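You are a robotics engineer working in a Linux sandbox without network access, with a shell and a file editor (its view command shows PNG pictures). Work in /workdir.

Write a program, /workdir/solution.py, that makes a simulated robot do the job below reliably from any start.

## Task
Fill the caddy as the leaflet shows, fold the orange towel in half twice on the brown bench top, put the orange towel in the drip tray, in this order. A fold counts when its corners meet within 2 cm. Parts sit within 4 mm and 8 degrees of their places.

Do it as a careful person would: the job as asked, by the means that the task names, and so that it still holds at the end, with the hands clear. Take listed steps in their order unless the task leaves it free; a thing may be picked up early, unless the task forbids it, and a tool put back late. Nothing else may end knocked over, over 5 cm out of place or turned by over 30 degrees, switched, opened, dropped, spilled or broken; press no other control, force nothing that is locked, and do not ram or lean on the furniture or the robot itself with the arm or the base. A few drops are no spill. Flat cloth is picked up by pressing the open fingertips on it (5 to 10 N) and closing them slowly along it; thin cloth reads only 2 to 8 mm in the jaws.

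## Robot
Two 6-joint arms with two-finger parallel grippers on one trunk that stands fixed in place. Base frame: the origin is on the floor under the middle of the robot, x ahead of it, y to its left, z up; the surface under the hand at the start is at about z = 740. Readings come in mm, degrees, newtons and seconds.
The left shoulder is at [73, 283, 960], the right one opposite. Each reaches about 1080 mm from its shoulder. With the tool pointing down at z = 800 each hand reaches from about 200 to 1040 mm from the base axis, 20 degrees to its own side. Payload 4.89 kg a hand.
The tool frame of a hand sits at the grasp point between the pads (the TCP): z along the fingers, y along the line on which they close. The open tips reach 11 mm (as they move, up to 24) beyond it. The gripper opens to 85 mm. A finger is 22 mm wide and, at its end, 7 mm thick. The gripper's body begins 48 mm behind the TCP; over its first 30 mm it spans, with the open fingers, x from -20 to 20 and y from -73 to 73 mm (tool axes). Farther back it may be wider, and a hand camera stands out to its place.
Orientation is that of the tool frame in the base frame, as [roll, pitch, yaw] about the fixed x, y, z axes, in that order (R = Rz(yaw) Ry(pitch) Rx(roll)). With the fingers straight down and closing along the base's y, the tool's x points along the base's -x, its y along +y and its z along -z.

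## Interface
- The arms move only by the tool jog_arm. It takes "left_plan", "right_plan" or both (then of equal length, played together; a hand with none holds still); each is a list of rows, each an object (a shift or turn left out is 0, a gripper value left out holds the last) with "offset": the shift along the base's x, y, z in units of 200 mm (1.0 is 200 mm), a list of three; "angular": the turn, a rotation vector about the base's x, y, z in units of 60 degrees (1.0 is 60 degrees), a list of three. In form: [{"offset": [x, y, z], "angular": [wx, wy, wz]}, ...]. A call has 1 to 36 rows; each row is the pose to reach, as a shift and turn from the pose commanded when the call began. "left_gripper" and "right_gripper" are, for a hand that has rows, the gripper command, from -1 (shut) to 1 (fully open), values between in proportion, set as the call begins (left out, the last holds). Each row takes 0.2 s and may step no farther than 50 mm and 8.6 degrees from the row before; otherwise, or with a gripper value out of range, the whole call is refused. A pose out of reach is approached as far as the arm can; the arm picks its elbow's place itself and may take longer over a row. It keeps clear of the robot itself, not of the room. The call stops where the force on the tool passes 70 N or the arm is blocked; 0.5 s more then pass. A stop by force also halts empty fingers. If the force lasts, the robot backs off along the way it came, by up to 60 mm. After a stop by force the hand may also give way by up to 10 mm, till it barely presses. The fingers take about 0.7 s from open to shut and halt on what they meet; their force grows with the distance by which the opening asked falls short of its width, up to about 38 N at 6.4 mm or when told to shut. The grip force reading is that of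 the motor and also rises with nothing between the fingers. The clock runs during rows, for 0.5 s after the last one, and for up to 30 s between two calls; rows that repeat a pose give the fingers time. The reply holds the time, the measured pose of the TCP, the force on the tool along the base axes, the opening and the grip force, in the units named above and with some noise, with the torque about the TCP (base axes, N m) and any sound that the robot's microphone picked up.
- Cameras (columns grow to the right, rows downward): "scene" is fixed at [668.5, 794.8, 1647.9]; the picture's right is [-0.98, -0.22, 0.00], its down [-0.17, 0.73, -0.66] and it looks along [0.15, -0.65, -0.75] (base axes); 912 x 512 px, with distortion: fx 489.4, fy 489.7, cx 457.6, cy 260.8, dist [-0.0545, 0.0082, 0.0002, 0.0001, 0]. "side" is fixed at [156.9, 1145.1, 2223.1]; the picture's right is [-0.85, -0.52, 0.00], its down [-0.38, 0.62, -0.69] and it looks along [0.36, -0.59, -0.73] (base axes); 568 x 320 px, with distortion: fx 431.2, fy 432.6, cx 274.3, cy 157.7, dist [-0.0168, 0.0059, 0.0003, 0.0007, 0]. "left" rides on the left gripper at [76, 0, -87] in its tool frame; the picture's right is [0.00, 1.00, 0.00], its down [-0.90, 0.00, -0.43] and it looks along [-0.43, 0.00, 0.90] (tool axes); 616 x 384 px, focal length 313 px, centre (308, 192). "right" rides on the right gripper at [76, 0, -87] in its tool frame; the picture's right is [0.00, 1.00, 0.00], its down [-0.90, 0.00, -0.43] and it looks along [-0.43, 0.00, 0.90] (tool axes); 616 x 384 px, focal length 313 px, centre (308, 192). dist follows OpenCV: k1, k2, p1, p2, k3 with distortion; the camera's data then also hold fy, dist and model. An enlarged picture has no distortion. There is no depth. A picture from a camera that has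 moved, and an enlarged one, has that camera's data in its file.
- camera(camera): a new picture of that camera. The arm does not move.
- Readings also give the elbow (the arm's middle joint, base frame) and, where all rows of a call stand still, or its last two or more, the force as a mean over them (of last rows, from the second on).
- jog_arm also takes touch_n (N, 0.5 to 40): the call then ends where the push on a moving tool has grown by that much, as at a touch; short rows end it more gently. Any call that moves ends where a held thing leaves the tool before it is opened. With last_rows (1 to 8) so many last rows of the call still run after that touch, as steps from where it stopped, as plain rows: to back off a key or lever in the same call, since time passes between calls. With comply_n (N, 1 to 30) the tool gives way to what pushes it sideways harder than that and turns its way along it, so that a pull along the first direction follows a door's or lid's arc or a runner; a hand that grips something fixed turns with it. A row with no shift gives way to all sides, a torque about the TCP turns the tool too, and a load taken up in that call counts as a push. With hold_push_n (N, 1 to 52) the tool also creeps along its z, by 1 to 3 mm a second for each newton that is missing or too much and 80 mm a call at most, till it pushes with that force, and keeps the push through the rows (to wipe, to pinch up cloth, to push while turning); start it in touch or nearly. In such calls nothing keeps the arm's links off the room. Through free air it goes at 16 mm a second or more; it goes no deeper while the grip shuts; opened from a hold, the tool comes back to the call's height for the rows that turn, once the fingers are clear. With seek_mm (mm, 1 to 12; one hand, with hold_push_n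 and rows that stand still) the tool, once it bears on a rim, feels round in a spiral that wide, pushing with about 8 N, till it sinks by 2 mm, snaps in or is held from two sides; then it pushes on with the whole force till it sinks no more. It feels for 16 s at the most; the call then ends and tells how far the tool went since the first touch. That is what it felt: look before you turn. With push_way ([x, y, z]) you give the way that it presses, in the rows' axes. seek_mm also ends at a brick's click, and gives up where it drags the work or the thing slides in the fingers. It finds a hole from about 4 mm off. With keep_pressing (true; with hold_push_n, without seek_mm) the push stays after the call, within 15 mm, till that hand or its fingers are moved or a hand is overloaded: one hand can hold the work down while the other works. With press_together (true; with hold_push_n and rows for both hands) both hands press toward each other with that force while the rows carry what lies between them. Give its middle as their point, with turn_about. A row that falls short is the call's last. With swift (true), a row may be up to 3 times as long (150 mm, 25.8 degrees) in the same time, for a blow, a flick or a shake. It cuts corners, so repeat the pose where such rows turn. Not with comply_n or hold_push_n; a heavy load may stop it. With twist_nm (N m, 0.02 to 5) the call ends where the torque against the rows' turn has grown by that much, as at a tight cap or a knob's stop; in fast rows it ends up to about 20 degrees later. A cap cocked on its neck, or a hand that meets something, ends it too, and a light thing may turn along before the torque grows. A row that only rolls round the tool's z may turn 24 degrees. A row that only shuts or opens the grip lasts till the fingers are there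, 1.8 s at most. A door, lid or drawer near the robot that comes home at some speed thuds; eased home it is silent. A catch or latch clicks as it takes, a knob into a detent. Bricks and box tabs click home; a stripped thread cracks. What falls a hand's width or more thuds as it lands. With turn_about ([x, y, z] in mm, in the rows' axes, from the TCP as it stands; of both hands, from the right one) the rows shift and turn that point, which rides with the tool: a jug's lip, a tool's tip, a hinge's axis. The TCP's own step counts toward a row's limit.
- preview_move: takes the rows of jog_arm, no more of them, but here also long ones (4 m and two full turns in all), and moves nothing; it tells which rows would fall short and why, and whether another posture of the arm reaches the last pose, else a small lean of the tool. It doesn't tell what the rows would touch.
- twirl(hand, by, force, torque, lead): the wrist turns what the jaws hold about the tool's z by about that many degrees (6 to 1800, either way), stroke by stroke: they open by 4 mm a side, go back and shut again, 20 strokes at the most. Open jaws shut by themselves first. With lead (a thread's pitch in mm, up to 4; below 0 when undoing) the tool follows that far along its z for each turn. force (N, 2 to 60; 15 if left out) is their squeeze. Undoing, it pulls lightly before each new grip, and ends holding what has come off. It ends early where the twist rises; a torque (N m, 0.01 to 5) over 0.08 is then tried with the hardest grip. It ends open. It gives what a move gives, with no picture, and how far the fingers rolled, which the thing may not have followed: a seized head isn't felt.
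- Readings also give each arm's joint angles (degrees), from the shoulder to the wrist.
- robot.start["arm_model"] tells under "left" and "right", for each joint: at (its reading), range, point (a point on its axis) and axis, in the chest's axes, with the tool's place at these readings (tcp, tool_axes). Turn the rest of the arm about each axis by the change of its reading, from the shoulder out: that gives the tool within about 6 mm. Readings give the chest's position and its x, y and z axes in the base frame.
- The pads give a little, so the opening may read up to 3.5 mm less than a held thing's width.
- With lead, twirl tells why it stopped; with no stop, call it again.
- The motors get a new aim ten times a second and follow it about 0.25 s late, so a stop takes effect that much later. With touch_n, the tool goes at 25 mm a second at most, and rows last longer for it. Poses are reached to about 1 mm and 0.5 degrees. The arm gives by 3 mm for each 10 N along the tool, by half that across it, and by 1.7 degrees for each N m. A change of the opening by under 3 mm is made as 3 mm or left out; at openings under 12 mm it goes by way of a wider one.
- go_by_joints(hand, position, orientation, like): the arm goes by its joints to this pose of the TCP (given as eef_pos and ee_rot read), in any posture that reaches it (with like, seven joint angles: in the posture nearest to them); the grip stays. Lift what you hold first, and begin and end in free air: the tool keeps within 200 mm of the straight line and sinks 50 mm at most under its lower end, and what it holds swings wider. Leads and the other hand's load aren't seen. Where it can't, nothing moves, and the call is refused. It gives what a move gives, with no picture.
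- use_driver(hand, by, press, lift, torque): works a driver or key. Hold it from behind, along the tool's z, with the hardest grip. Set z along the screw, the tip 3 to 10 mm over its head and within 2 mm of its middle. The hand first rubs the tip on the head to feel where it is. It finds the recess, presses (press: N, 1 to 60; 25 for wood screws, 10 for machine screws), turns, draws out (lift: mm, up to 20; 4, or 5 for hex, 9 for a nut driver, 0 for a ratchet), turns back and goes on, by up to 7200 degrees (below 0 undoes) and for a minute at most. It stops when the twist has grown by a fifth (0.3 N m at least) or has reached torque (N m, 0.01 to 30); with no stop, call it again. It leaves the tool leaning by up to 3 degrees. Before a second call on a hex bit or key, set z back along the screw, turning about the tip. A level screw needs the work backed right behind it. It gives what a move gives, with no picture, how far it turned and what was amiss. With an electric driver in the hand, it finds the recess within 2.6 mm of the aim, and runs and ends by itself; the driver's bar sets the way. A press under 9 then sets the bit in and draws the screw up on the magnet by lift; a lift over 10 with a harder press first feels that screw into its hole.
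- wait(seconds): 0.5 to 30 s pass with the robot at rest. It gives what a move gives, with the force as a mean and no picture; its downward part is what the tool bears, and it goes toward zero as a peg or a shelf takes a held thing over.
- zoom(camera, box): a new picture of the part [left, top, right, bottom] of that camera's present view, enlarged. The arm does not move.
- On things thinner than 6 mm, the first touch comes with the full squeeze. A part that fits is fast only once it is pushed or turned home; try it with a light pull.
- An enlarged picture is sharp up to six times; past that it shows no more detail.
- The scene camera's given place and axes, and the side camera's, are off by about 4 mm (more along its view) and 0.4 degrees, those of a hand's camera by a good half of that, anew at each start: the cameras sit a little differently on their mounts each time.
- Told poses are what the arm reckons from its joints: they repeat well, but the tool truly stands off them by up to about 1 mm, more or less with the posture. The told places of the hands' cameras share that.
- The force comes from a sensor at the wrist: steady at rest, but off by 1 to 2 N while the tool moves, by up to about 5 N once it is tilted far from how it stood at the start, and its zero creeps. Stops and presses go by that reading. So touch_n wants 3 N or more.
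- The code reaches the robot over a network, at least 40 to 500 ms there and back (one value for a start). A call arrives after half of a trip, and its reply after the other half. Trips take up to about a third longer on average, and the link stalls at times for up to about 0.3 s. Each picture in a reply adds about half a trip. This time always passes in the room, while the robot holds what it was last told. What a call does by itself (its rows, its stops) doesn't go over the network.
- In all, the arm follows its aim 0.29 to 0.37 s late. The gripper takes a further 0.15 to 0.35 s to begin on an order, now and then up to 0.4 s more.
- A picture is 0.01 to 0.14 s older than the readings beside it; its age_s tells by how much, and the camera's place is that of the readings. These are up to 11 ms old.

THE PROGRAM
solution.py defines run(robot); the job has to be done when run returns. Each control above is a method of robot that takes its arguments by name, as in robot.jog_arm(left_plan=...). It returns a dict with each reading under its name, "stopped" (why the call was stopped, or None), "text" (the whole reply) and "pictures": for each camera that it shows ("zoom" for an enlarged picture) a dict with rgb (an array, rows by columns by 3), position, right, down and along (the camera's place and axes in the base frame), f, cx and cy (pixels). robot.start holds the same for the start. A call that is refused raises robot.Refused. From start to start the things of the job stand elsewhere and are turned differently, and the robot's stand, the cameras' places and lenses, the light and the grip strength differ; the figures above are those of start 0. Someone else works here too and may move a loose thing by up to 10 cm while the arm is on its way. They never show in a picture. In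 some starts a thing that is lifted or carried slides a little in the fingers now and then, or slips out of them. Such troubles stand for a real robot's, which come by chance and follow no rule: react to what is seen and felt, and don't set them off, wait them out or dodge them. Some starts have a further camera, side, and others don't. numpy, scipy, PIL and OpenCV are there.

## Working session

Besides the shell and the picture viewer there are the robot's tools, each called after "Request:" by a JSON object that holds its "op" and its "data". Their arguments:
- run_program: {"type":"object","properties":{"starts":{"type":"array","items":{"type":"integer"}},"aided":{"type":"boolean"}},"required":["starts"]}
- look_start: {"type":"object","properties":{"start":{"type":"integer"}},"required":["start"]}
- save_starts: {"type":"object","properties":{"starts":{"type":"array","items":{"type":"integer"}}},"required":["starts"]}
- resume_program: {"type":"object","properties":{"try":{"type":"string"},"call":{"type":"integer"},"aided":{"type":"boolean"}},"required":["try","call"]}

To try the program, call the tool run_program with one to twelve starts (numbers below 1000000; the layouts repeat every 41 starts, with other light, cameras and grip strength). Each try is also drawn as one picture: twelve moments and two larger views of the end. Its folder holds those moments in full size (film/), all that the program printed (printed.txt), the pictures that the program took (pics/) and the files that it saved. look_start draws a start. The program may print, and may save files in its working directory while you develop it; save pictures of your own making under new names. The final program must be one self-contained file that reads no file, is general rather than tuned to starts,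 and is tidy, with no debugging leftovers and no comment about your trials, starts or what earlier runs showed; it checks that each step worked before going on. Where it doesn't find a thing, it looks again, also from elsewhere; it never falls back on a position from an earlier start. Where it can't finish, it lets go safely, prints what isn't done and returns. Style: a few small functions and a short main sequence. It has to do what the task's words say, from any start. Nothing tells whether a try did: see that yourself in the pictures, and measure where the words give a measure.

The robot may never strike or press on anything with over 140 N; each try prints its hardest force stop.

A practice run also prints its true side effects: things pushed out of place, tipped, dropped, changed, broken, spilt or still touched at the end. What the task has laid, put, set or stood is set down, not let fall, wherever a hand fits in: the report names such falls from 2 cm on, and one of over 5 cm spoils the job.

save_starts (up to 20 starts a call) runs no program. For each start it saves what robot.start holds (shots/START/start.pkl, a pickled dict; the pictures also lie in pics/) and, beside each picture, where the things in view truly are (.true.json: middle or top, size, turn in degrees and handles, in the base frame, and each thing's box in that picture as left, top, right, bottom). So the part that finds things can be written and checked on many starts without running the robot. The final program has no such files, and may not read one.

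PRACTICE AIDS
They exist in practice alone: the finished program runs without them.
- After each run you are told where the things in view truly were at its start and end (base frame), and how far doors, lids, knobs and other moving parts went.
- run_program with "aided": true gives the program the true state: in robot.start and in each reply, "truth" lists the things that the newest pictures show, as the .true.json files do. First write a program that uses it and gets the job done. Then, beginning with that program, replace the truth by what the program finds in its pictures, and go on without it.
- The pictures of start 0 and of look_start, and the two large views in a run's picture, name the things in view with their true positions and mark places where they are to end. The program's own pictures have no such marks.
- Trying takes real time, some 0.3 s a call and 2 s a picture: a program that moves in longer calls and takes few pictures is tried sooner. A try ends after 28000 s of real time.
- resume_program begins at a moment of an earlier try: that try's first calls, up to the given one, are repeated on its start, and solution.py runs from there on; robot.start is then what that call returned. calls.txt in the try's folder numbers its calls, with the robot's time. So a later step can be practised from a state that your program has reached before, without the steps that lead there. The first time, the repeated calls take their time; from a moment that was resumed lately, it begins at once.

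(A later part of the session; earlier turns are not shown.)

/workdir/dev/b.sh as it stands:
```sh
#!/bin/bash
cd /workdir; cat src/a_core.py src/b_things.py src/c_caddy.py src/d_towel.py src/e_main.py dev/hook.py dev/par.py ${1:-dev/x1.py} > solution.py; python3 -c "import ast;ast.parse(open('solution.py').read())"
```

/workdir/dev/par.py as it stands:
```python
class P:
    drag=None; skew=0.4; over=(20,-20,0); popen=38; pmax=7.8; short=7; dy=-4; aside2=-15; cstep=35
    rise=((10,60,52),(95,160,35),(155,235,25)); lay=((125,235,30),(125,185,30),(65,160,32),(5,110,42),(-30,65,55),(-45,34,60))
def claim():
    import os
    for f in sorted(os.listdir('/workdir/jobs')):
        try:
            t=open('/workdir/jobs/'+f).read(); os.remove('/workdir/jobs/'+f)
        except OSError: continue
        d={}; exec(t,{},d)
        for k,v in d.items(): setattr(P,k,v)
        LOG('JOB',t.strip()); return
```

```bash
cd /workdir && cat src/a_core.py src/e_main.py && wc -l src/*
```

```text
"""Fill the spares caddy, fold the orange towel twice and lay it in the drip tray.

Lengths are in mm and angles in degrees, in the base frame. A pose is (TCP position, rotation);
the place of a thing is (x, y, yaw).
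"""
from collections import namedtuple
from contextlib import suppress
from itertools import product

import cv2
import numpy as np
from scipy.ndimage import maximum_filter1d
from scipy.optimize import least_squares
from scipy.spatial.transform import Rotation

BENCH = 740.0
LEFT, RIGHT = "left", "right"
UP = np.array([0.0, 0.0, 1.0])
WOOD = (140, 110, 75)


class Trouble(Exception):
    """A step did not work."""


class Slip(Trouble):
    """A step did not work, but may be tried again."""


# ---------------------------------------------------------------- geometry

def about(axis, angle):
    return Rotation.from_euler(axis, angle, degrees=True)


def wrap(angle, period=360):
    return (angle + period / 2) % period - period / 2


def placed(place, points):
    """Points given in a thing's own axes, in the base frame."""
    cos, sin = np.cos(np.radians(place[2])), np.sin(np.radians(place[2]))
    return np.asarray(points, float) @ [[cos, sin], [-sin, cos]] + place[:2]


def local(place, points):
    """Points given in the base frame, in a thing's own axes."""
    return placed((0, 0, -place[2]), np.asarray(points, float) - place[:2])


def tip_reach(opening):
    """How far the fingertips stand beyond the TCP."""
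    return np.interp(opening, [0, 12, 25, 40, 55, 70, 85], [23.9, 24.6, 24.2, 22.5, 20, 16.2, 11.1])


def tips_at(point, heading=0, lean=0, roll=0, opening=0):
    """The pose with the fingertips at a point, leaning from straight down toward a heading.

    With roll 0 the fingers close across the heading and the camera is behind them."""
    rotation = about("z", heading) * about("y", -lean) * about("z", roll) * about("y", 180)
    return np.asarray(point, float) - rotation.apply(UP) * tip_reach(opening), rotation


def shifted(pose, shift):
    return pose[0] + shift, pose[1]


def between(start, end, share):
    """A pose part of the way along, with the fingertips on a straight line."""
    tips = [position + rotation.apply(UP) * tip_reach(0) for position, rotation in (start, end)]
    rotation = Rotation.from_rotvec((end[1] * start[1].inv()).as_rotvec() * share) * start[1]
    return tips[0] + (tips[1] - tips[0]) * share - rotation.apply(UP) * tip_reach(0), rotation


def in_reach(hand, pose):
    """Whether the arm gets to a pose with its elbow still a little bent."""
    fingers = pose[1].apply(UP)
    wrist = pose[0] - 242 * fingers - [60, 420 if hand == LEFT else -420, 960]
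    out = wrist * [1, 1, 0] / np.hypot(*wrist[:2])
    link = np.cross(fingers, np.cross(UP, out))
    in_plane = out * np.sqrt(max(wrist[:2] @ wrist[:2] - 134 ** 2, 0)) + UP * wrist[2]
    return np.linalg.norm(in_plane - 100 * link / np.linalg.norm(link)) < 808


# ---------------------------------------------------------------- robot

def tones(rgb):
    """Two hues and a brightness; shade changes only the last."""
    log = np.log(np.asarray(rgb, "f4") + 24)
    return np.stack([log[..., 0] - log[..., 1], log[..., 2] - log[..., 1], log.mean(-1) / 2], -1)


def white_balance(rgb):
    """The gains that give the bench its known colour, or None if little of it shows."""
    pixels = cv2.blur(rgb, (5, 5))[::4, ::4].reshape(-1, 3)
    hues, usual = tones(pixels)[:, :2], tones(WOOD)[:2]
    for tolerance in 0.19, 0.1, 0.07:
        wood = np.linalg.norm(hues - usual, axis=1) < tolerance
        if wood.mean() < 0.2:
            return None
        usual = np.median(hues[wood], axis=0)
    return WOOD / np.median(pixels[wood], axis=0)


class Eye:
    """A picture and its camera; the correction shifts and turns the camera in its own axes."""

    def __init__(self, picture, correction=np.zeros(6)):
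        axes = np.array([picture["right"], picture["down"], picture["along"]])
        self.rgb = picture["rgb"]
        self.origin = picture["position"] + correction[:3] @ axes
        self.axes = Rotation.from_rotvec(correction[3:], degrees=True).as_matrix() @ axes
        self.focal, self.centre = picture["f"], np.array([picture["cx"], picture["cy"]])

    def pixel(self, xy, z):
        xy = np.asarray(xy, float)
        ray = (xy - self.origin[:2]) @ self.axes[:, :2].T + (z - self.origin[2]) * self.axes[:, 2]
        return self.centre + self.focal * ray[..., :2] / np.maximum(ray[..., 2:], 1)

    def point(self, pixel, z):
        ray = (np.asarray(pixel) - self.centre) / self.focal @ self.axes[:2] + self.axes[2]
        return self.origin[:2] + ray[..., :2] * (z - self.origin[2]) / ray[..., 2:]

    def plan(self, place, half, z, cell=1.0):
        """The level z around a place as seen from straight above, and the xy of each cell."""
        steps = [np.arange(-h, h + cell / 2, cell) for h in half]
        grid = placed(place, np.stack(np.meshgrid(*steps, indexing="ij"), -1))
        return cv2.remap(self.rgb, self.pixel(grid, z).astype("f4"), None, cv2.INTER_LINEAR), grid


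class Arms:
    """Moves both hands through poses and takes their pictures."""

    def __init__(self, robot):
        self.robot, self.reading, self.shut = robot, robot.start, set()
        self.correction = {LEFT: np.zeros(6), RIGHT: np.zeros(6)}
        self.gains = {LEFT: np.ones(3), RIGHT: np.ones(3)}

    def pose(self, hand):
        return np.array(self.reading[hand + "_eef_pos"]), about("xyz", self.reading[hand + "_ee_rot"])

    def opening(self, hand):
        return self.reading[hand + "_gripper_width"]

    def play(self, rows, grip=None, **options):
        """Run rows of {hand: pose} in one call; True if it ran to its end."""
        for hand in rows[0]:
            position, rotation = self.pose(hand)
            options[hand + "_plan"] = [
                {"offset": list((row[hand][0] - position) / 200),
                 "angular": list((row[hand][1] * rotation.inv()).as_rotvec(degrees=True) / 60)} for row in rows]
            if grip is not None:
                options[hand + "_gripper"] = float(np.clip(grip / 42.5 - 1, -1, 1))
                (self.shut.discard if grip else self.shut.add)(hand)
        try:
            self.reading = self.robot.jog_arm(**options)
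        except self.robot.Refused as refusal:
            raise Trouble(f"a move was refused: {refusal}") from refusal
        return not self.reading["stopped"] and "out of reach" not in self.reading["text"]

    def move(self, *stations, step=42, rest=0, **options):
        """Go through stations of {hand: pose}; True if nothing stopped the hands."""
        rows = [{hand: self.pose(hand) for hand in stations[0]}]
        for station in stations:
            start, count = rows[-1], 1
            for hand, (position, rotation) in station.items():
                angle = np.degrees((rotation * start[hand][1].inv()).magnitude())
                count = max(count, np.linalg.norm(position - start[hand][0]) / step, angle / 7.5)
            shares = np.linspace(0, 1, int(np.ceil(count)) + 1)[1:]
            rows += [{hand: between(start[hand], station[hand], share) for hand in station} for share in shares]
        rows = rows[1:] + rows[-1:] * rest
        return all(self.play(rows[i:i + 36], **options) for i in range(0, len(rows), 36))

    def go(self, hand, *poses, **options):
        return self.move(*[{hand: pose} for pose in poses], **options)

    def stay(self, hands, rows=1, **options):
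        return self.play([{hand: self.pose(hand) for hand in hands}] * rows, **options)

    def picture(self, hand, box=None):
        reply = self.robot.zoom(camera=hand, box=box) if box else self.robot.camera(camera=hand)
        picture = reply["pictures"]["zoom" if box else hand]
        gains = white_balance(np.ascontiguousarray(picture["rgb"]))
        if gains is not None:
            self.gains[hand] = gains
        return {**picture, "rgb": np.ascontiguousarray(picture["rgb"] * self.gains[hand], "f4")}

    def look(self, hand, pose, box=None, grip=None):
        self.go(hand, pose, rest=1, grip=grip)
        return Eye(self.picture(hand, box), self.correction[hand])



def run(robot):
    arms = Arms(robot)
    step, undone = "filling the caddy", []
    try:
        undone += fill_caddy(arms)
        step = "folding the towel"
        let_go(arms)
        edge = front_edge(arms)
        fold_towel(arms, edge)
        step = "putting the towel in the drip tray"
        put_in_tray(arms, edge)
    except Trouble as trouble:
        undone.append(f"{step} and what follows ({trouble})")
        with suppress(Trouble):
            let_go(arms)
    print("Not done: " + "; ".join(undone) if undone else "The caddy is filled and the folded towel lies in the tray.")
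  191 src/a_core.py
  160 src/b_things.py
  292 src/c_caddy.py
  318 src/d_towel.py
   18 src/e_main.py
    3 src/m_caddy.py
   11 src/z_debug.py
  993 total
```

```bash
cd /workdir && cat dev/x2.py dev/hook.py dev/ts.py && ls runs | tail -5 && ls runs/117_* | head -30
```

```text
_run=run
def fill_caddy(arms):
    calibrate(arms,find_caddy(arms,[])); arms.go(LEFT,overlook((710,370),300)); return []
def run(robot):
    claim(); _run(robot)


def _f(v):
    if isinstance(v,Thing): return v.name
    if isinstance(v,Shape): return {300:'FLAT',154:'STRIP',157:'STACK',230:'TRAY'}[v.sides[0]]
    if isinstance(v,(tuple,list,np.ndarray)): return '['+' '.join(_f(x) for x in v)+']'
    if isinstance(v,(float,np.floating)): return f'{v:.2f}' if abs(v)<1 else f'{v:.0f}' if abs(v)>20 else f'{v:.1f}'
    return str(v)
_LOG=open('log.txt','w')
def LOG(*a): print(*[_f(x) for x in a],file=_LOG,flush=True)
SC={}
def spread(C): return round(max(np.linalg.norm((a-c)[:2]) for a in C for c in C),1)
def tell(tag,r):
    for t in r.get('truth',[]):
        if t['name']=='drip': SC['tray']=np.array([*t['top'][:2],t['yaw']+90])
    for t in r.get('truth',[]):
        if 'towel' in t['name']:
            C=np.array(t['own_corners']); LOG('   TRUE',tag,C.astype(int),'top',t['top_z'],*(['spread',spread(C)] if spread(C)<100 else [])); return C
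_play=Arms.play
def play(self,rows,grip=None,**o):
    ok=_play(self,rows,grip,**o); r=self.reading
    for ln in r['text'].split('\n'):
        if 'as much as was asked' not in ln and 'stops so far' not in ln and 'touch' not in ln and not any(ln.startswith(k) for k in('time','left_','right_','chest','left joints','right joints')): LOG('    #',r['time'],ln[:160])
    if grip==0: LOG('grip',*[self.opening(h) for h in rows[0]])
    if 'touch_n' in o: LOG('  touch',self.pose(list(rows[0])[0])[0])
    return ok
Arms.play=play
def _picture(self,hand,box=None,_p=Arms.picture):
    class R:
        def zoom(s,**k):
            r=rob.zoom(**k)
            if SC.get('on'): tell('',r)
            return r
        def camera(s,**k):
            r=rob.camera(**k)
            if SC.get('on'): tell('',r)
            return r
    rob=self.robot; self.robot=R()
    try: return _p(self,hand,box)
    finally: self.robot=rob
Arms.picture=_picture
def _wrap(name,pre=None,post=None):
    f=globals()[name]
    def g(*a,**k):
        if pre: LOG(*pre(*a,**k))
        try: r=f(*a,**k)
        except Trouble as t:
            if not hasattr(t,'seen'): t.seen=1; LOG('!',name,t)
            raise
        if post: LOG(*post(r,*a,**k))
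        return r
    globals()[name]=g
def _on(*a): SC['on']=1; return ['@towel']
_wrap('find_caddy',post=lambda r,*a:['caddy',r])
_wrap('calibrate',post=lambda r,a,c:['calibrate',r,a.correction[LEFT]])
_wrap('stow',lambda a,p,*x:['=====',p.name,a.reading['time']],lambda r,*a:['stowed',r])
_wrap('find_parts',post=lambda r,*a:['parts',*['%s@%.0f,%.0f'%(p.name[-4:],*x[:2]) for p,x,f in r]])
_wrap('choose_grasp',post=lambda r,*a:['grasp',list(r)])
_wrap('inspect',post=lambda r,a,p,g,pl,fl:['inspect',r,None if r is None else r-pl])
_wrap('take',post=lambda r,*a:['pick True'])
_wrap('front_edge',_on,lambda r,a:['edge',r])
_wrap('find_towel',post=lambda r,a:['towel',r[0],*r[1]])
_wrap('find_end',post=lambda r,a,s,e,d=330:['end' if d==330 else 'lower',r])
_wrap('find_tray',post=lambda r,a:['tray',r[0],SC.get('tray',r[0])-r[0],*(r[1] or [])])
_wrap('patch',post=lambda r,e,c,m,z,**k:['  follow',*(r or [None])[1:]] if k else ['']) if 0 else None
_wrap('follow_tray',post=lambda r,a,p:['followed',r-p])
_wrap('smooth',lambda *a:['@smooth'])
_wrap('first_fold',post=lambda *a:['@fold1'])
_wrap('turn_strip',post=lambda *a:['@turned'])
_wrap('second_fold',post=lambda *a:['@fold2'])
_wrap('carry_to_tray',post=lambda *a:['@laid'])
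_wrap('fold_towel'); _wrap('put_in_tray')
_patch=patch
def patch(*a,**k):
    r=_patch(*a,**k)
    if 'bridge' in k: LOG('  follow',*(r or [0,None])[1:])
    return r
def _seats(r,arms):
    if 'truth' not in arms.robot.start: return ['filled',r]
    T={t['name']:t for t in arms.robot.camera(camera=LEFT)['truth']}; c=T['spares caddy']; c=np.array([*c['centre'][:2],c['yaw']+90]); out=['seats caddy',c]
    for p in PARTS:
        t=T.get(p.name)
        out.append(p.name[-4:]+':'+('?' if not t else '%.1f,%.0f,%d%s'%(np.hypot(*(t['centre'][:2]-pocket_place(c,p)[:2])),wrap(t['yaw']+90-c[2],p.period) if p.period else 0,t['foot_top_z'][0]-750,'T%d'%t['tilt'] if t['tilt'] else '')))
    return out
_wrap('fill_caddy',post=_seats)
_wrap('touch_down',post=lambda r,*a:['felt',r])
import sys,glob,re,numpy as np,os
os.chdir('/workdir')
Ns=sys.argv[1:] or [sorted(os.listdir('runs'))[-1][:3]]
def C(l): return np.array([float(x) for x in re.findall(r'-?\d+',l[l.index('[['):l.index(']]')])]).reshape(4,3)
def f(v): return '%d,%d'%tuple(np.round(v[:2]))
def rot(v,a): a=np.radians(a); return np.array([v[0]*np.cos(a)+v[1]*np.sin(a),-v[0]*np.sin(a)+v[1]*np.cos(a)])
def sp(c): return max(np.linalg.norm((a-b)[:2]) for a in c for b in c)
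def rel(c,a=0): return ' '.join(f(rot(x-c[0],a)) for x in c[1:])+' (%.0f)'%sp(c)
for N in Ns:
  for d in sorted(glob.glob(f'runs/{N}_*'),key=lambda d:int(d.split('start')[1])):
    L=open(d+'/log.txt').read().split('\n'); out=[]; job=''; a=0; on=0
    def nxt(i,k='TRUE'):
        for l in L[i:]:
            if k in l: return l
    for i,l in enumerate(L):
        try:
            if l.startswith('JOB'): job=l[4:]
            elif l.startswith('@towel'): on=1
            elif l.startswith('seats'): out.append(l[12:]+'\n   ')
            elif l.startswith('stowed False'): out.append('retry:'+[x for x in L[:i] if x.startswith('=====')][-1].split()[2])
            elif l.startswith('@fold1') and nxt(i): c=C(nxt(i)); out.append('F1 '+f(c[0]-c[1])+' '+f(c[3]-c[2])+' top'+nxt(i).split('top')[1].split()[0])
            elif l.startswith('grip') and on: out.append('g'+l[5:].replace(' ','/'))
            elif l.startswith('end'): out.append('e')
            elif l.startswith('@fold2') and nxt(i): out.append('| F2 '+rel(C(nxt(i))))
            elif l.startswith('tray '): a=float(l.split(']')[0].split()[-1])
            elif l.startswith('@laid') and nxt(i): out.append('| TR '+rel(C(nxt(i)),a)+' top'+nxt(i).split('top')[1].split()[0])
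            elif l.startswith('followed') and l!='followed [0.00 0.00 0.00]': out.append(l)
            elif l.startswith('    #') or l.startswith('!'): out.append('{'+l.strip()[:90]+'}')
        except Exception as e: out.append('?')
    p=[l for l in open(d+'/printed.txt').read().split('\n') if l.startswith('Not done') or 'Error' in l]
    print(d[5:],job,*out,*p)
117_start166
117_start167
117_start173
117_start176
117_start177
runs/117_start135:
calls.txt
film
film.png
log.txt
pics
printed.txt
solution.py

runs/117_start139:
calls.txt
film
film.png
log.txt
pics
printed.txt
solution.py

runs/117_start149:
calls.txt
film
film.png
log.txt
pics
printed.txt
solution.py

runs/117_start164:
calls.txt
film
```

```bash
cd /workdir && cat src/b_things.py src/c_caddy.py
```

```text
# ---------------------------------------------------------------- rigid things and how they are found

# A layer is a disc (diameter) or a box (length, width), with its heights, colour and own offset.
Layer = namedtuple("Layer", "shape low high colour offset", defaults=[(0, 0)])
# period: turn after which it looks the same (0: any). hold: (layer gripped, height of the fingertips).
Thing = namedtuple("Thing", "name layers period pocket hold", defaults=[None, None])

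SLATE, FOAM, HOLE = (80, 79, 77), (198, 91, 55), (62, 52, 35)
RED, YELLOW, GREEN, BLUE = (190, 62, 51), (210, 165, 42), (61, 108, 70), (60, 100, 165)
BLACK, WHITE, STEEL, BRASS = (53, 51, 48), (232, 224, 200), (150, 141, 128), (138, 110, 50)
BEIGE, INK, FLANGE, CHROME = (168, 144, 102), (128, 104, 40), (115, 92, 32), (182, 176, 163)
SHADE = np.array([0.7, 0.6, 0.5])
CADDY_TOP, POCKET_FLOOR = BENCH + 16, BENCH + 10


def tabs(low, high):
    return [Layer((5.5, 1.3), low, high, BRASS, (0, side)) for side in (-5, 5)]


# In the order of the leaflet. Each pocket is given in the caddy's axes, x away from the reader of its labels.
PARTS = [
    Thing("blanking cap", [Layer(28.8, 0, 17.5, RED), Layer(25.5, 17.5, 20, RED)],
          0, Layer(32, 13, 13, FOAM, (49, -32.5)), (0, 8.5)),
    Thing("grease tub", [Layer(37, 0, 28, YELLOW), Layer(41, 28, 37, YELLOW),
                         Layer((5.6, 24), 37, 37, INK, (4.7, 0)), Layer((5, 8), 37, 37, INK, (-4.2, 3.7)),
                         Layer((5, 3.6), 37, 37, INK, (-5.6, -5.8))],
          360, Layer(41, 13, 13, FOAM, (49, 32.5)), (1, 19)),
    Thing("mains filter", [Layer(25.3, 46, 46, CHROME), Layer(21.3, 46, 46, BLACK), *tabs(46, 54)],
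          180, Layer(28, 13, 13, FOAM, (49, 97.5)), (0, 22)),
    Thing("thermostat", [Layer(31.5, 0, 5, FLANGE), Layer(24.8, 5, 21.7, GREEN), *tabs(21.7, 30)],
          180, Layer(35, 13, 13, FOAM, (-29.5, 32.5)), (1, 9)),
    Thing("sealed bearing", [Layer(47, 0, 14, STEEL), Layer(38.5, 14, 14, RED), Layer(27, 14, 14, STEEL),
                             Layer(19, 14, 14, HOLE)],
          0, Layer(50, 13, 13, FOAM, (-29.5, 97.5)), (0, 7)),
    Thing("door catch", [Layer((25.5, 49.5), 0, 21, BLACK), Layer((15.5, 23.5), 21, 28, WHITE),
                         Layer((3.4, 13.5), 28, 28, BLACK)],
          180, Layer((29, 53), 13, 13, FOAM, (49, -97.5)), (0, 10)),
    Thing("motor brush", [Layer((16, 40), 0, 14, BEIGE), Layer((8, 23), 14, 22, BRASS), Layer((5, 20), 22, 28, BLACK)],
          180, Layer((19, 43), 13, 13, FOAM, (-29.5, -97.5)), (0, 7.5)),
    Thing("tape reel", [Layer(54.6, 0, 17, BLUE), Layer(47, 17, 17, WHITE), Layer(24, 17, 17, HOLE)],
          0, Layer(58, 13, 13, FOAM, (-29.5, -32.5)), (0, 8)),
]


def caddy_with(parts):
    """The caddy with these parts in their pockets."""
    layers = [Layer((160, 270), 0, CADDY_TOP - BENCH, SLATE)] + [part.pocket for part in PARTS if part not in parts]
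    rise = POCKET_FLOOR - BENCH
    layers += [Layer(shape, low + rise, high + rise, colour, np.add(offset, part.pocket.offset))
               for part in parts for shape, low, high, colour, offset in part.layers]
    return Thing("caddy", layers, 360)


def outline(layer):
    if np.isscalar(layer.shape):
        angles = np.linspace(0, 2 * np.pi, 40, endpoint=False)
        return np.c_[np.cos(angles), np.sin(angles)] * layer.shape / 2 + layer.offset
    return np.array([[-1, -1], [1, -1], [1, 1], [-1, 1]]) * layer.shape / 2 + layer.offset


def radius(thing):
    return max(np.linalg.norm(outline(layer), axis=1).max() for layer in thing.layers)


def palette(thing):
    return np.array([WOOD] + [c for layer in thing.layers for c in (layer.colour * SHADE, layer.colour)], "f4")


def paint(thing, place, project, size):
    """A map of the thing's faces, numbered as in its palette."""
    faces = np.zeros(size, "u1")
    for number, layer in enumerate(thing.layers):
        xy = placed(place, outline(layer))
        foot, top = [np.round(project(xy, z) * 16).astype("i4") for z in (layer.low, layer.high)]
        if layer.high > layer.low:
            cv2.fillConvexPoly(faces, cv2.convexHull(np.r_[foot, top]), 2 * number + 1, shift=4)
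        cv2.fillConvexPoly(faces, top, 2 * number + 2, shift=4)
    return faces


def descend(cost, start, steps):
    best, lowest = np.array(start, float), cost(start)
    for scale in 1, 0.5, 0.25:
        moves = [sign * scale * move for move in np.diag(steps) if move.any() for sign in (1, -1)]
        for _ in range(12):
            value, index = min((cost(best + move), i) for i, move in enumerate(moves))
            if value >= lowest:
                break
            best, lowest = best + moves[index], value
    return best


def fit(eye, thing, place, floor=BENCH):
    """Refine a place; also returns how unlike the thing the picture is there (0 alike, 1 bare ground)."""
    scale = eye.focal / np.linalg.norm(eye.origin - [*place[:2], floor])
    gain = np.clip(scale, 45 / radius(thing), 90 / radius(thing)) / scale
    rim = np.vstack([eye.pixel(placed(place, outline(layer)), floor + z)
                     for layer in thing.layers for z in (layer.low, layer.high)])
    low = np.maximum(rim.min(0) - 7 * scale, 0).astype(int)
    high = np.minimum(rim.max(0) + 7 * scale, eye.rgb.shape[1::-1]).astype(int)
    if (high - low).min() < 8:
        return place, np.inf
    window = cv2.GaussianBlur(eye.rgb[low[1]:high[1], low[0]:high[0]], (0, 0), 0.6 / min(gain, 1))
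    window = tones(cv2.resize(window, None, fx=gain, fy=gain))

    def faces(at):
        return paint(thing, at, lambda xy, z: (eye.pixel(xy, floor + z) - low + 0.5) * gain - 0.5, window.shape[:2])

    def around(at, margin):
        return cv2.distanceTransform((faces(at) == 0).astype("u1"), cv2.DIST_L2, 3) < margin * scale * gain

    def unevenness(at):
        numbers = faces(at)[near]
        return -sum((np.bincount(numbers, tone) ** 2 / np.maximum(np.bincount(numbers), 1)).sum() for tone in seen.T)

    def unlikeness(at):
        numbers = faces(at)
        expected = tones(cv2.GaussianBlur(palette(thing)[numbers], (0, 0), max(gain, 1))[near])
        error, on_thing = seen - expected, numbers[near] > 0
        error[:, 2] -= np.clip(np.median(error[:, 2]), -0.25, 0.25)
        share = (error ** 2).sum(1) / max(expected.var(0).sum(), 1e-3)
        return np.minimum(share, np.where(on_thing, 3, 0.8)).mean()

    turn = min(4, 60 / radius(thing)) if thing.period else 0
    for cost, margin, steps in (unlikeness, 5, [2, 2, turn]), (unevenness, 3, [0.4, 0.4, turn / 2]):
        near = around(place, margin)
        if near.sum() < 50:
            return place, np.inf
        seen = window[near]
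        if cost is unevenness and thing.period and np.isscalar(thing.layers[0].shape):
            place = min(([*place[:2], yaw] for yaw in np.arange(0, thing.period, 6)), key=unlikeness)
        place = descend(cost, place, steps)
    return np.array([*place[:2], wrap(place[2], thing.period or 360)]), unlikeness(place)


def search(eye, thing, middle, half, floor=BENCH):
    """The best place for a thing within an area, and how unlike it the picture is there."""
    cell = max(1.5, radius(thing) / 40)
    span = int((radius(thing) + 4) / cell)
    heights = np.repeat([layer.high for layer in thing.layers], 2)
    levels = floor + np.round(np.r_[heights[0], heights] / (2 * cell)) * 2 * cell
    plans = {level: eye.plan((*middle, 0), np.add(half, span * cell), level, cell) for level in levels}
    views = {level: tones(cv2.GaussianBlur(view, (0, 0), 0.7)) for level, (view, _) in plans.items()}
    colours, errors = tones(palette(thing)), []
    yaws = [0] if np.isscalar(thing.layers[0].shape) else np.arange(0, thing.period, 6)
    for yaw in yaws:
        top = paint(thing, (0, 0, yaw), lambda xy, z: xy[:, ::-1] / cell + span, (2 * span + 1,) * 2)
        weight = np.where(top > 0, 1, 0.3 * cv2.dilate(np.sign(top), np.ones((5, 5))))
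        weight = (weight / np.bincount(top.ravel())[top] ** 0.25).astype("f4")
        errors.append(sum(cv2.matchTemplate(view, colours[top], cv2.TM_SQDIFF, mask=weight * (levels[top] == level))
                          for level, view in views.items()))
    errors, grid, results = np.array(errors), plans[levels[0]][1][span:-span, span:-span], []
    for _ in range(6):
        turn, row, column = np.unravel_index(errors.argmin(), errors.shape)
        results.append(fit(eye, thing, (*grid[row, column], yaws[turn]), floor))
        errors[:, np.linalg.norm(grid - grid[row, column], axis=-1) < radius(thing) / 2] = np.inf
        if results[-1][1] < 0.42:
            break
    return min(results, key=lambda result: result[1])

# ---------------------------------------------------------------- finding the caddy and its parts

SURE, LIKELY = 0.58, 0.75
POCKET_LEVEL = (CADDY_TOP + POCKET_FLOOR) / 2
CLEAR_OF_FINGERS = [116, 10, 500, 250]


def overlook(middle, height):
    """The pose from which a hand's camera sees the bench around a point."""
    lean = np.clip((middle[0] - 820) / 12, 0, 25)
    return tips_at([middle[0] + 48 - height * (0.25 + lean / 55), middle[1], BENCH + height], 0, lean)


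def pocket_place(caddy, part):
    return np.array([*placed(caddy, part.pocket.offset), caddy[2]])


def find_caddy(arms, seated, last=None):
    middles = [(730, 370), (730, 520), (730, 200), (880, 370), (730, 0)]
    for middle in middles if last is None else [last[:2]] + middles:
        eye = arms.look(LEFT, overlook(middle, 240), grip=85)
        place, unlike = search(eye, caddy_with(seated), middle, (110, 130))
        if unlike < SURE:
            return place
    raise Trouble("the caddy was not found")


def floor_under(part, xy, caddy):
    if np.linalg.norm(xy - pocket_place(caddy, part)[:2]) < 10:
        return POCKET_FLOOR
    return CADDY_TOP if (np.abs(local(caddy, xy)) < (80, 135)).all() else BENCH


def find_parts(arms, parts, caddy):
    """(part, place, floor) of the loose parts in sight, looking round until the first of them is among these."""
    best = {}
    for middle in (940, 370), caddy[:2], (900, 170), (900, 540), (720, 170), (720, 540):
        eye = arms.look(LEFT, overlook(middle, 320), CLEAR_OF_FINGERS, grip=85)
        for part in parts:
            if part.name in best and best[part.name][0] < SURE:
                continue
            place, unlike = search(eye, part, middle, (170, 250))
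            floor = floor_under(part, place[:2], caddy)
            if floor > BENCH:
                place, unlike = search(eye, part, place[:2], (15, 15), floor)
            if unlike < best.get(part.name, [LIKELY])[0]:
                best[part.name] = unlike, (part, place, floor)
        if best.get(parts[0].name, [np.inf])[0] < SURE:
            break
    if parts[0].name not in best:
        raise Trouble(f"the {parts[0].name} was not found standing anywhere")
    return [best[part.name][1] for part in parts if part.name in best]


def pocket_middle(eye, part, place):
    """The xy of the middle of a part's pocket, or None unless it shows whole and empty near that place."""
    view, grid = eye.plan(place, (36, 36), POCKET_LEVEL, 0.4)
    red = view @ [1, -0.5, -0.5]
    _, blobs = cv2.connectedComponents((red > 0.4 * np.median(red[80:101, 80:101])).astype("u1"))
    blob = blobs == blobs[90, 90]
    whole = 0.65 < blob.sum() * 0.4 ** 2 / cv2.contourArea(outline(part.pocket).astype("f4")) < 1.1
    return grid[blob].mean(0) if whole and blobs[90, 90] else None


def calibrate(arms, caddy):
    """Work out how the left camera sits on its mount, from several views of the pockets."""
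    views = ((-25, 0, 140), 0, 0), ((0, 190, 250), -90, 22), ((-10, 0, 280), 0, 0), ((0, 20, 250), 90, -10)
    sightings = []
    for shift, heading, lean in views:
        arms.go(LEFT, tips_at(np.add([*caddy[:2], BENCH], shift), heading, lean), rest=1)
        picture = arms.picture(LEFT)
        eye = Eye(picture)
        middles = {part.pocket.offset: pocket_middle(eye, part, pocket_place(caddy, part)) for part in PARTS}
        seen = [(picture, offset, eye.pixel(xy, POCKET_LEVEL)) for offset, xy in middles.items() if xy is not None]
        if len(seen) < 4:
            return False
        sightings += seen

    def errors(values):
        misses = [Eye(picture, values[:6]).point(pixel, POCKET_LEVEL) - placed(values[6:], offset)
                  for picture, offset, pixel in sightings]
        return np.r_[np.ravel(misses) / 0.3, values[:3] / 2.5, values[3:6] / 0.25]

    result = least_squares(errors, np.r_[np.zeros(6), caddy], loss="soft_l1")
    if result.fun.std() > 2:
        return False
    arms.correction[LEFT] = result.x[:6]
    return True


# ---------------------------------------------------------------- planning a part's move

# heading: of the hand against the part. height: of the fingertips over the part's foot.
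Grasp = namedtuple("Grasp", "heading lean width opening height")
HOVER = UP * 75


def grasp_pose(grasp, place, floor):
    """The hand's pose when it holds a part that stands at a place."""
    return tips_at([*place[:2], floor + grasp.height], place[2] + grasp.heading, grasp.lean, opening=grasp.width)


def hand_points(pose, opening):
    """Points on the fingers and the camera."""
    profile = [(0, 7, 11), (8, 14, 11), (38, 14, 11), (48, 33, 14), (70, 40, 20)]
    fingers = [(x * breadth, side * (opening / 2 + y * thickness), tip_reach(opening) - height)
               for height, thickness, breadth in profile for x, y, side in product((-1, 0, 1), (0, 1), (-1, 1))]
    return pose[0] + pose[1].apply(fingers + list(product((62, 98), (-15, 15), [-80])))


def gaps(points, things):
    """How far points lie beside and above each solid layer of the things, given as (thing, place, floor)."""
    beside, above = [], []
    for thing, place, floor in things:
        for layer in thing.layers[:3]:
            half, rounding = (0, layer.shape / 2) if np.isscalar(layer.shape) else (np.divide(layer.shape, 2), 0)
            outside = np.maximum(np.abs(local(place, points[..., :2]) - layer.offset) - half, 0)
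            beside.append(np.linalg.norm(outside, axis=-1) - rounding)
            above.append(points[..., 2] - floor - layer.high)
    return np.array(beside), np.array(above)


def choose_grasp(part, ends, others):
    """The grasp with most room at both ends, given as (place, floor), leaning no more than the reach demands."""
    shape, options, yaw = part.layers[part.hold[0]].shape, [], ends[0][0][2]
    if np.isscalar(shape):
        sides = [(heading - yaw, shape) for heading in range(-105, 106, 15)]
    else:
        sides = [(0, shape[1]), (90, shape[0]), (-90, shape[0]), (180, shape[1])]
    for (heading, width), lean, spare in product(sides, range(0, 40, 5), (16, 9)):
        grasp = Grasp(heading, lean, width, width + spare, part.hold[1] + 8 * np.sin(np.radians(lean)))
        poses = [grasp_pose(grasp, *end) for end in ends]
        turns = [abs(wrap(place[2] + heading)) for place, _ in ends]
        if max(turns) < 140 and all(in_reach(LEFT, shifted(*stop)) for stop in product(poses, (0, HOVER))):
            points = np.vstack([hand_points(pose, grasp.opening) for pose in poses])
            room = np.maximum(*gaps(points, others)).min(initial=12)
            options.append((lean / 4 + turns[0] / 60 + (16 - spare) / 2 + width / 10 - room, grasp))
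    if not options:
        raise Trouble(f"the {part.name} is out of reach")
    return min(options)[1]


def choose_route(part, grasp, place, goal, caddy, others):
    """Poses that carry a part low over the bench and the caddy, round tall things rather than over them."""
    detours = [[]] + [[(x, y)] for x, y in product((-30, 120), (-190, -65, 65, 190))]
    detours += [[(120, y), (-30, y)] for y in (-190, 190)]
    foot, routes = np.vstack([outline(part.layers[0]), [0, 0]]), []
    for detour in detours:
        corners = np.array([place[:2], *[placed(caddy, corner) for corner in detour], goal[:2]])
        way = np.r_[0, np.linalg.norm(np.diff(corners, axis=0), axis=1).cumsum()] + np.arange(len(corners)) / 1000
        marks = np.linspace(0, way[-1], int(way[-1] / 16) + 2)
        stops = np.c_[np.interp(marks, way, corners[:, 0]), np.interp(marks, way, corners[:, 1]),
                      np.linspace(place[2], goal[2], len(marks))]
        points = np.array([np.vstack([hand_points(grasp_pose(grasp, stop, 0), grasp.width),
                                      np.c_[placed(stop, foot), np.zeros(len(foot))]]) for stop in stops])
        beside, above = gaps(points, others + [(caddy_with([]), caddy, BENCH)])
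        levels = maximum_filter1d(np.where(beside < 10, -above, BENCH).max(axis=(0, 2), initial=BENCH), 3) + 11
        routes.append((((levels - BENCH) ** 2).sum(), [grasp_pose(grasp, *stop) for stop in zip(stops, levels)]))
    return min(routes, key=lambda route: route[0])[1]


# ---------------------------------------------------------------- filling the caddy

TAPS = [(0, 0), (1.8, 0), (-1.8, 0), (0.9, 1.6), (-0.9, -1.6), (-0.9, 1.6), (0.9, -1.6),
        (3.6, 0), (-3.6, 0), (5.4, 0), (-5.4, 0), (2.7, 1.6), (-2.7, -1.6), (-2.7, 1.6), (2.7, -1.6)]


def turned_near(part, place, yaw):
    """The same place, with the one of the part's equivalent yaws that is nearest to a given one."""
    return np.array([*place[:2], yaw + (wrap(place[2] - yaw, part.period) if part.period else 0)])


def close_up(arms, part, grasp, place, floor):
    """An enlarged picture of a place from just above, with the hand turned as for the grasp."""
    position, rotation = shifted(grasp_pose(grasp, place, floor), HOVER)
    height = max(layer.high for layer in part.layers)
    ray = rotation.inv().apply([*place[:2], floor + height / 2] - position) - [76, 0, -87]
    scale = 313 / (ray @ [-0.43, 0, 0.9])
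    middle = np.array([308, 192]) + scale * np.array([ray[1], ray @ [-0.9, 0, -0.43]])
    half = np.array([1.6, 1]) * scale * (radius(part) + height / 4 + 12)
    box = np.clip(np.r_[middle - half, middle + half], 0, [616, 384] * 2)
    return arms.look(LEFT, (position, rotation), [int(side) for side in box], grip=max(grasp.opening, 60))


def inspect(arms, part, grasp, place, floor):
    """The exact place of a part that is expected at a place, or None if it is not there."""
    found, unlike = search(close_up(arms, part, grasp, place, floor), part, place[:2], (12, 12), floor)
    return turned_near(part, found, place[2]) if unlike < LIKELY + (floor > BENCH) * 0.2 else None


def holds(arms, grasp):
    return abs(arms.opening(LEFT) - grasp.width) < 5


def release(arms, grasp):
    arms.stay([LEFT], 3, grip=grasp.width + 9)
    arms.go(LEFT, shifted(arms.pose(LEFT), HOVER))


def take(arms, part, grasp, ends, others):
    """Look closely at a part and close the fingers on it; returns the grasp and the part's exact place."""
    place, floor = ends[0]
    for _ in range(3):
        expected, place = place, inspect(arms, part, grasp, place, floor)
        if place is None:
            raise Slip(f"the {part.name} is not where it was seen")
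        if (np.abs(place - expected) < (5, 5, 12)).all():
            break
        grasp = choose_grasp(part, [(place, floor), ends[1]], others)
    pose = grasp_pose(grasp, place, floor)
    above = max(layer.high for layer in part.layers) - grasp.height + 10
    arms.go(LEFT, shifted(pose, UP * above), grip=grasp.opening, rest=2)
    if arms.go(LEFT, pose, step=8, touch_n=8, rest=1) or arms.pose(LEFT)[0][2] < pose[0][2] + 3:
        arms.stay([LEFT], grip=0)
        if holds(arms, grasp):
            return grasp, place
    release(arms, grasp)
    raise Slip(f"the fingers did not close on the {part.name}")


def touch_down(arms, pose, clearance):
    """Lower the held part toward a pose till it touches; returns how far above the pose that is."""
    arms.go(LEFT, shifted(pose, UP * clearance), rest=1)
    arms.go(LEFT, shifted(pose, -UP * 7), step=2, touch_n=4)
    return arms.pose(LEFT)[0][2] - pose[0][2]


def insert(arms, grasp, goal, tolerance):
    """Lower the held part into its pocket, tapping round if it stops on the rim; True if it reaches the bottom."""
    bottom, axes, height = grasp_pose(grasp, goal, POCKET_FLOOR), about("z", goal[2] + grasp.heading), 0
    for miss in TAPS:
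        height = touch_down(arms, shifted(bottom, axes.apply([*miss, 0])), max(height, 5) + 8)
        if abs(height) < tolerance or not holds(arms, grasp):
            return holds(arms, grasp)
        arms.go(LEFT, shifted(arms.pose(LEFT), UP * 9))
    return False


def stow(arms, part, caddy, spots):
    """One try at moving a part into its pocket; True if it is felt to go home and is then seen to sit there.

    A part that does not go home, or lies on the caddy, is stood on the last of the spots where it was taken from."""
    number, pocket = PARTS.index(part), pocket_place(caddy, part)
    (_, place, floor), *others = find_parts(arms, PARTS[number:], caddy)
    others += [(other, pocket_place(caddy, other), POCKET_FLOOR) for other in PARTS[:number]]
    fresh, home = floor == BENCH or not spots, False
    ends = (turned_near(part, place, pocket[2]), floor), (pocket, POCKET_FLOOR) if fresh else (spots[-1], BENCH)
    grasp = choose_grasp(part, ends, others)
    if fresh:
        middle = pocket_middle(close_up(arms, part, grasp, pocket, POCKET_FLOOR), part, pocket)
        if middle is None:
            return False
        pocket[:2] = middle
    grasp, place = take(arms, part, grasp, ends, others)
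    if fresh:
        spots.append(place)
        carried = arms.go(LEFT, *choose_route(part, grasp, place, pocket, caddy, others), step=20)
        home, place = carried and insert(arms, grasp, pocket, 1.8 if len(spots) < 4 else 4.5), pocket
    if not home and holds(arms, grasp):
        if arms.go(LEFT, *choose_route(part, grasp, place, spots[-1], caddy, others), step=20):
            touch_down(arms, grasp_pose(grasp, spots[-1], BENCH), 11)
    release(arms, grasp)
    seen = inspect(arms, part, grasp, pocket, POCKET_FLOOR) if home else None
    return seen is not None and np.hypot(*(seen - pocket)[:2]) < 3 and abs(seen[2] - pocket[2]) < 6.5


def seat(arms, part, caddy, seated):
    """Try till a part sits in its pocket; returns where the caddy then is."""
    spots = []
    for _ in range(7):
        caddy = find_caddy(arms, seated, caddy)
        with suppress(Slip):
            if stow(arms, part, caddy, spots):
                return caddy
    raise Trouble(f"the {part.name} is not seen to sit in its pocket")


def fill_caddy(arms):
    """Seat the parts in the order of the leaflet; returns what could not be done."""
    caddy, seated, undone = find_caddy(arms, []), [], []
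    if not calibrate(arms, caddy):
        calibrate(arms, find_caddy(arms, []))
    for part in PARTS:
        try:
            caddy = seat(arms, part, caddy, seated)
            seated.append(part)
        except Trouble as trouble:
            undone.append(str(trouble))
            let_go(arms)
    arms.go(LEFT, overlook(caddy[:2], 300))
    return undone
```

```bash
cd /workdir && rm -f jobs/* && sed -i 's/drag=None/drag=((0,-64,36,60),)/' dev/par.py && dev/b.sh dev/x2.py && python3 dev/ts.py 117
```

```text
117_start135 drag=[(0,-45,24,60),(0,-68,24,60)] g3.9/4.5 F1 0,0 -1,-1 top764 e g5.1 | F2 -4,5 -10,8 -6,4 (13) e e g8.4 | TR -3,2 -3,1 9,-7 (14) top772
117_start139 drag=[(0,-45,24,60),(0,-72,24,60),(0,-50,24,60)] g4.5/4.5 F1 -1,0 -3,-1 top764 e g5.1 | F2 -3,4 -9,10 -8,3 (13) e e g9.3 | TR -5,3 -5,4 6,-3 (13) top778
117_start149 drag=[(0,-70,34,60)] g4.9/4.3 F1 1,-2 -4,-2 top765 e g5.5 | F2 -1,1 -9,6 2,-2 (14) e e g10.4 | TR -3,1 -4,3 9,-3 (14) top772
117_start164 drag=[(0,-45,24,60),(0,-72,24,60),(0,-50,24,60)] g4.5/4.5 F1 -1,1 -4,-1 top754 e g5.2 | F2 -3,1 -9,5 -5,-1 (10) e e g9.4 {# 202 stopped in row 9 (right hand): the force on the tool passed its limit at 70 N (the r} {! carry_to_tray the towel slipped or caught on something}
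117_start166 drag=[(0,-70,34,60)] g4.3/4.3 F1 -1,-1 -2,-1 top763 e g5.8 | F2 -3,4 -11,8 -8,2 (14) e e e g9.7 | TR -5,3 -6,2 5,-5 (14) top775
117_start167 drag=[(0,-70,34,60)] g4.4/4.4 F1 -1,0 -3,-1 top753 e g5.5 | F2 -3,2 -12,8 -9,3 (14) e e e g9.7 | TR -6,1 -8,4 3,-2 (13) top775
117_start173 drag=[(0,-45,24,60),(0,-68,24,60)] g4.9/4.3 F1 0,0 -2,-1 top760 e g5.6 | F2 -3,1 -10,6 -7,0 (12) e e g10.1 | TR -3,1 -3,2 6,-3 (9) top771
117_start176 drag=[(0,-45,24,60),(0,-68,24,60)] g3.8/3.8 F1 0,-2 -3,-1 top763 e g4.9 | F2 -1,2 -8,11 -2,1 (14) e e g9.1 | TR -3,2 -4,7 7,0 (13) top774
117_start177 drag=[(0,-45,24,60),(0,-72,24,60),(0,-50,24,60)] g4.0/4.0 F1 -1,-1 -1,0 top761 e g4.4 | F2 -7,9 -13,12 -11,4 (18) e e g8.8 {# 201 stopped in row 8 (right hand): the force on the tool passed its limit at 70 N (the r} {! carry_to_tray the towel slipped or caught on something}
```

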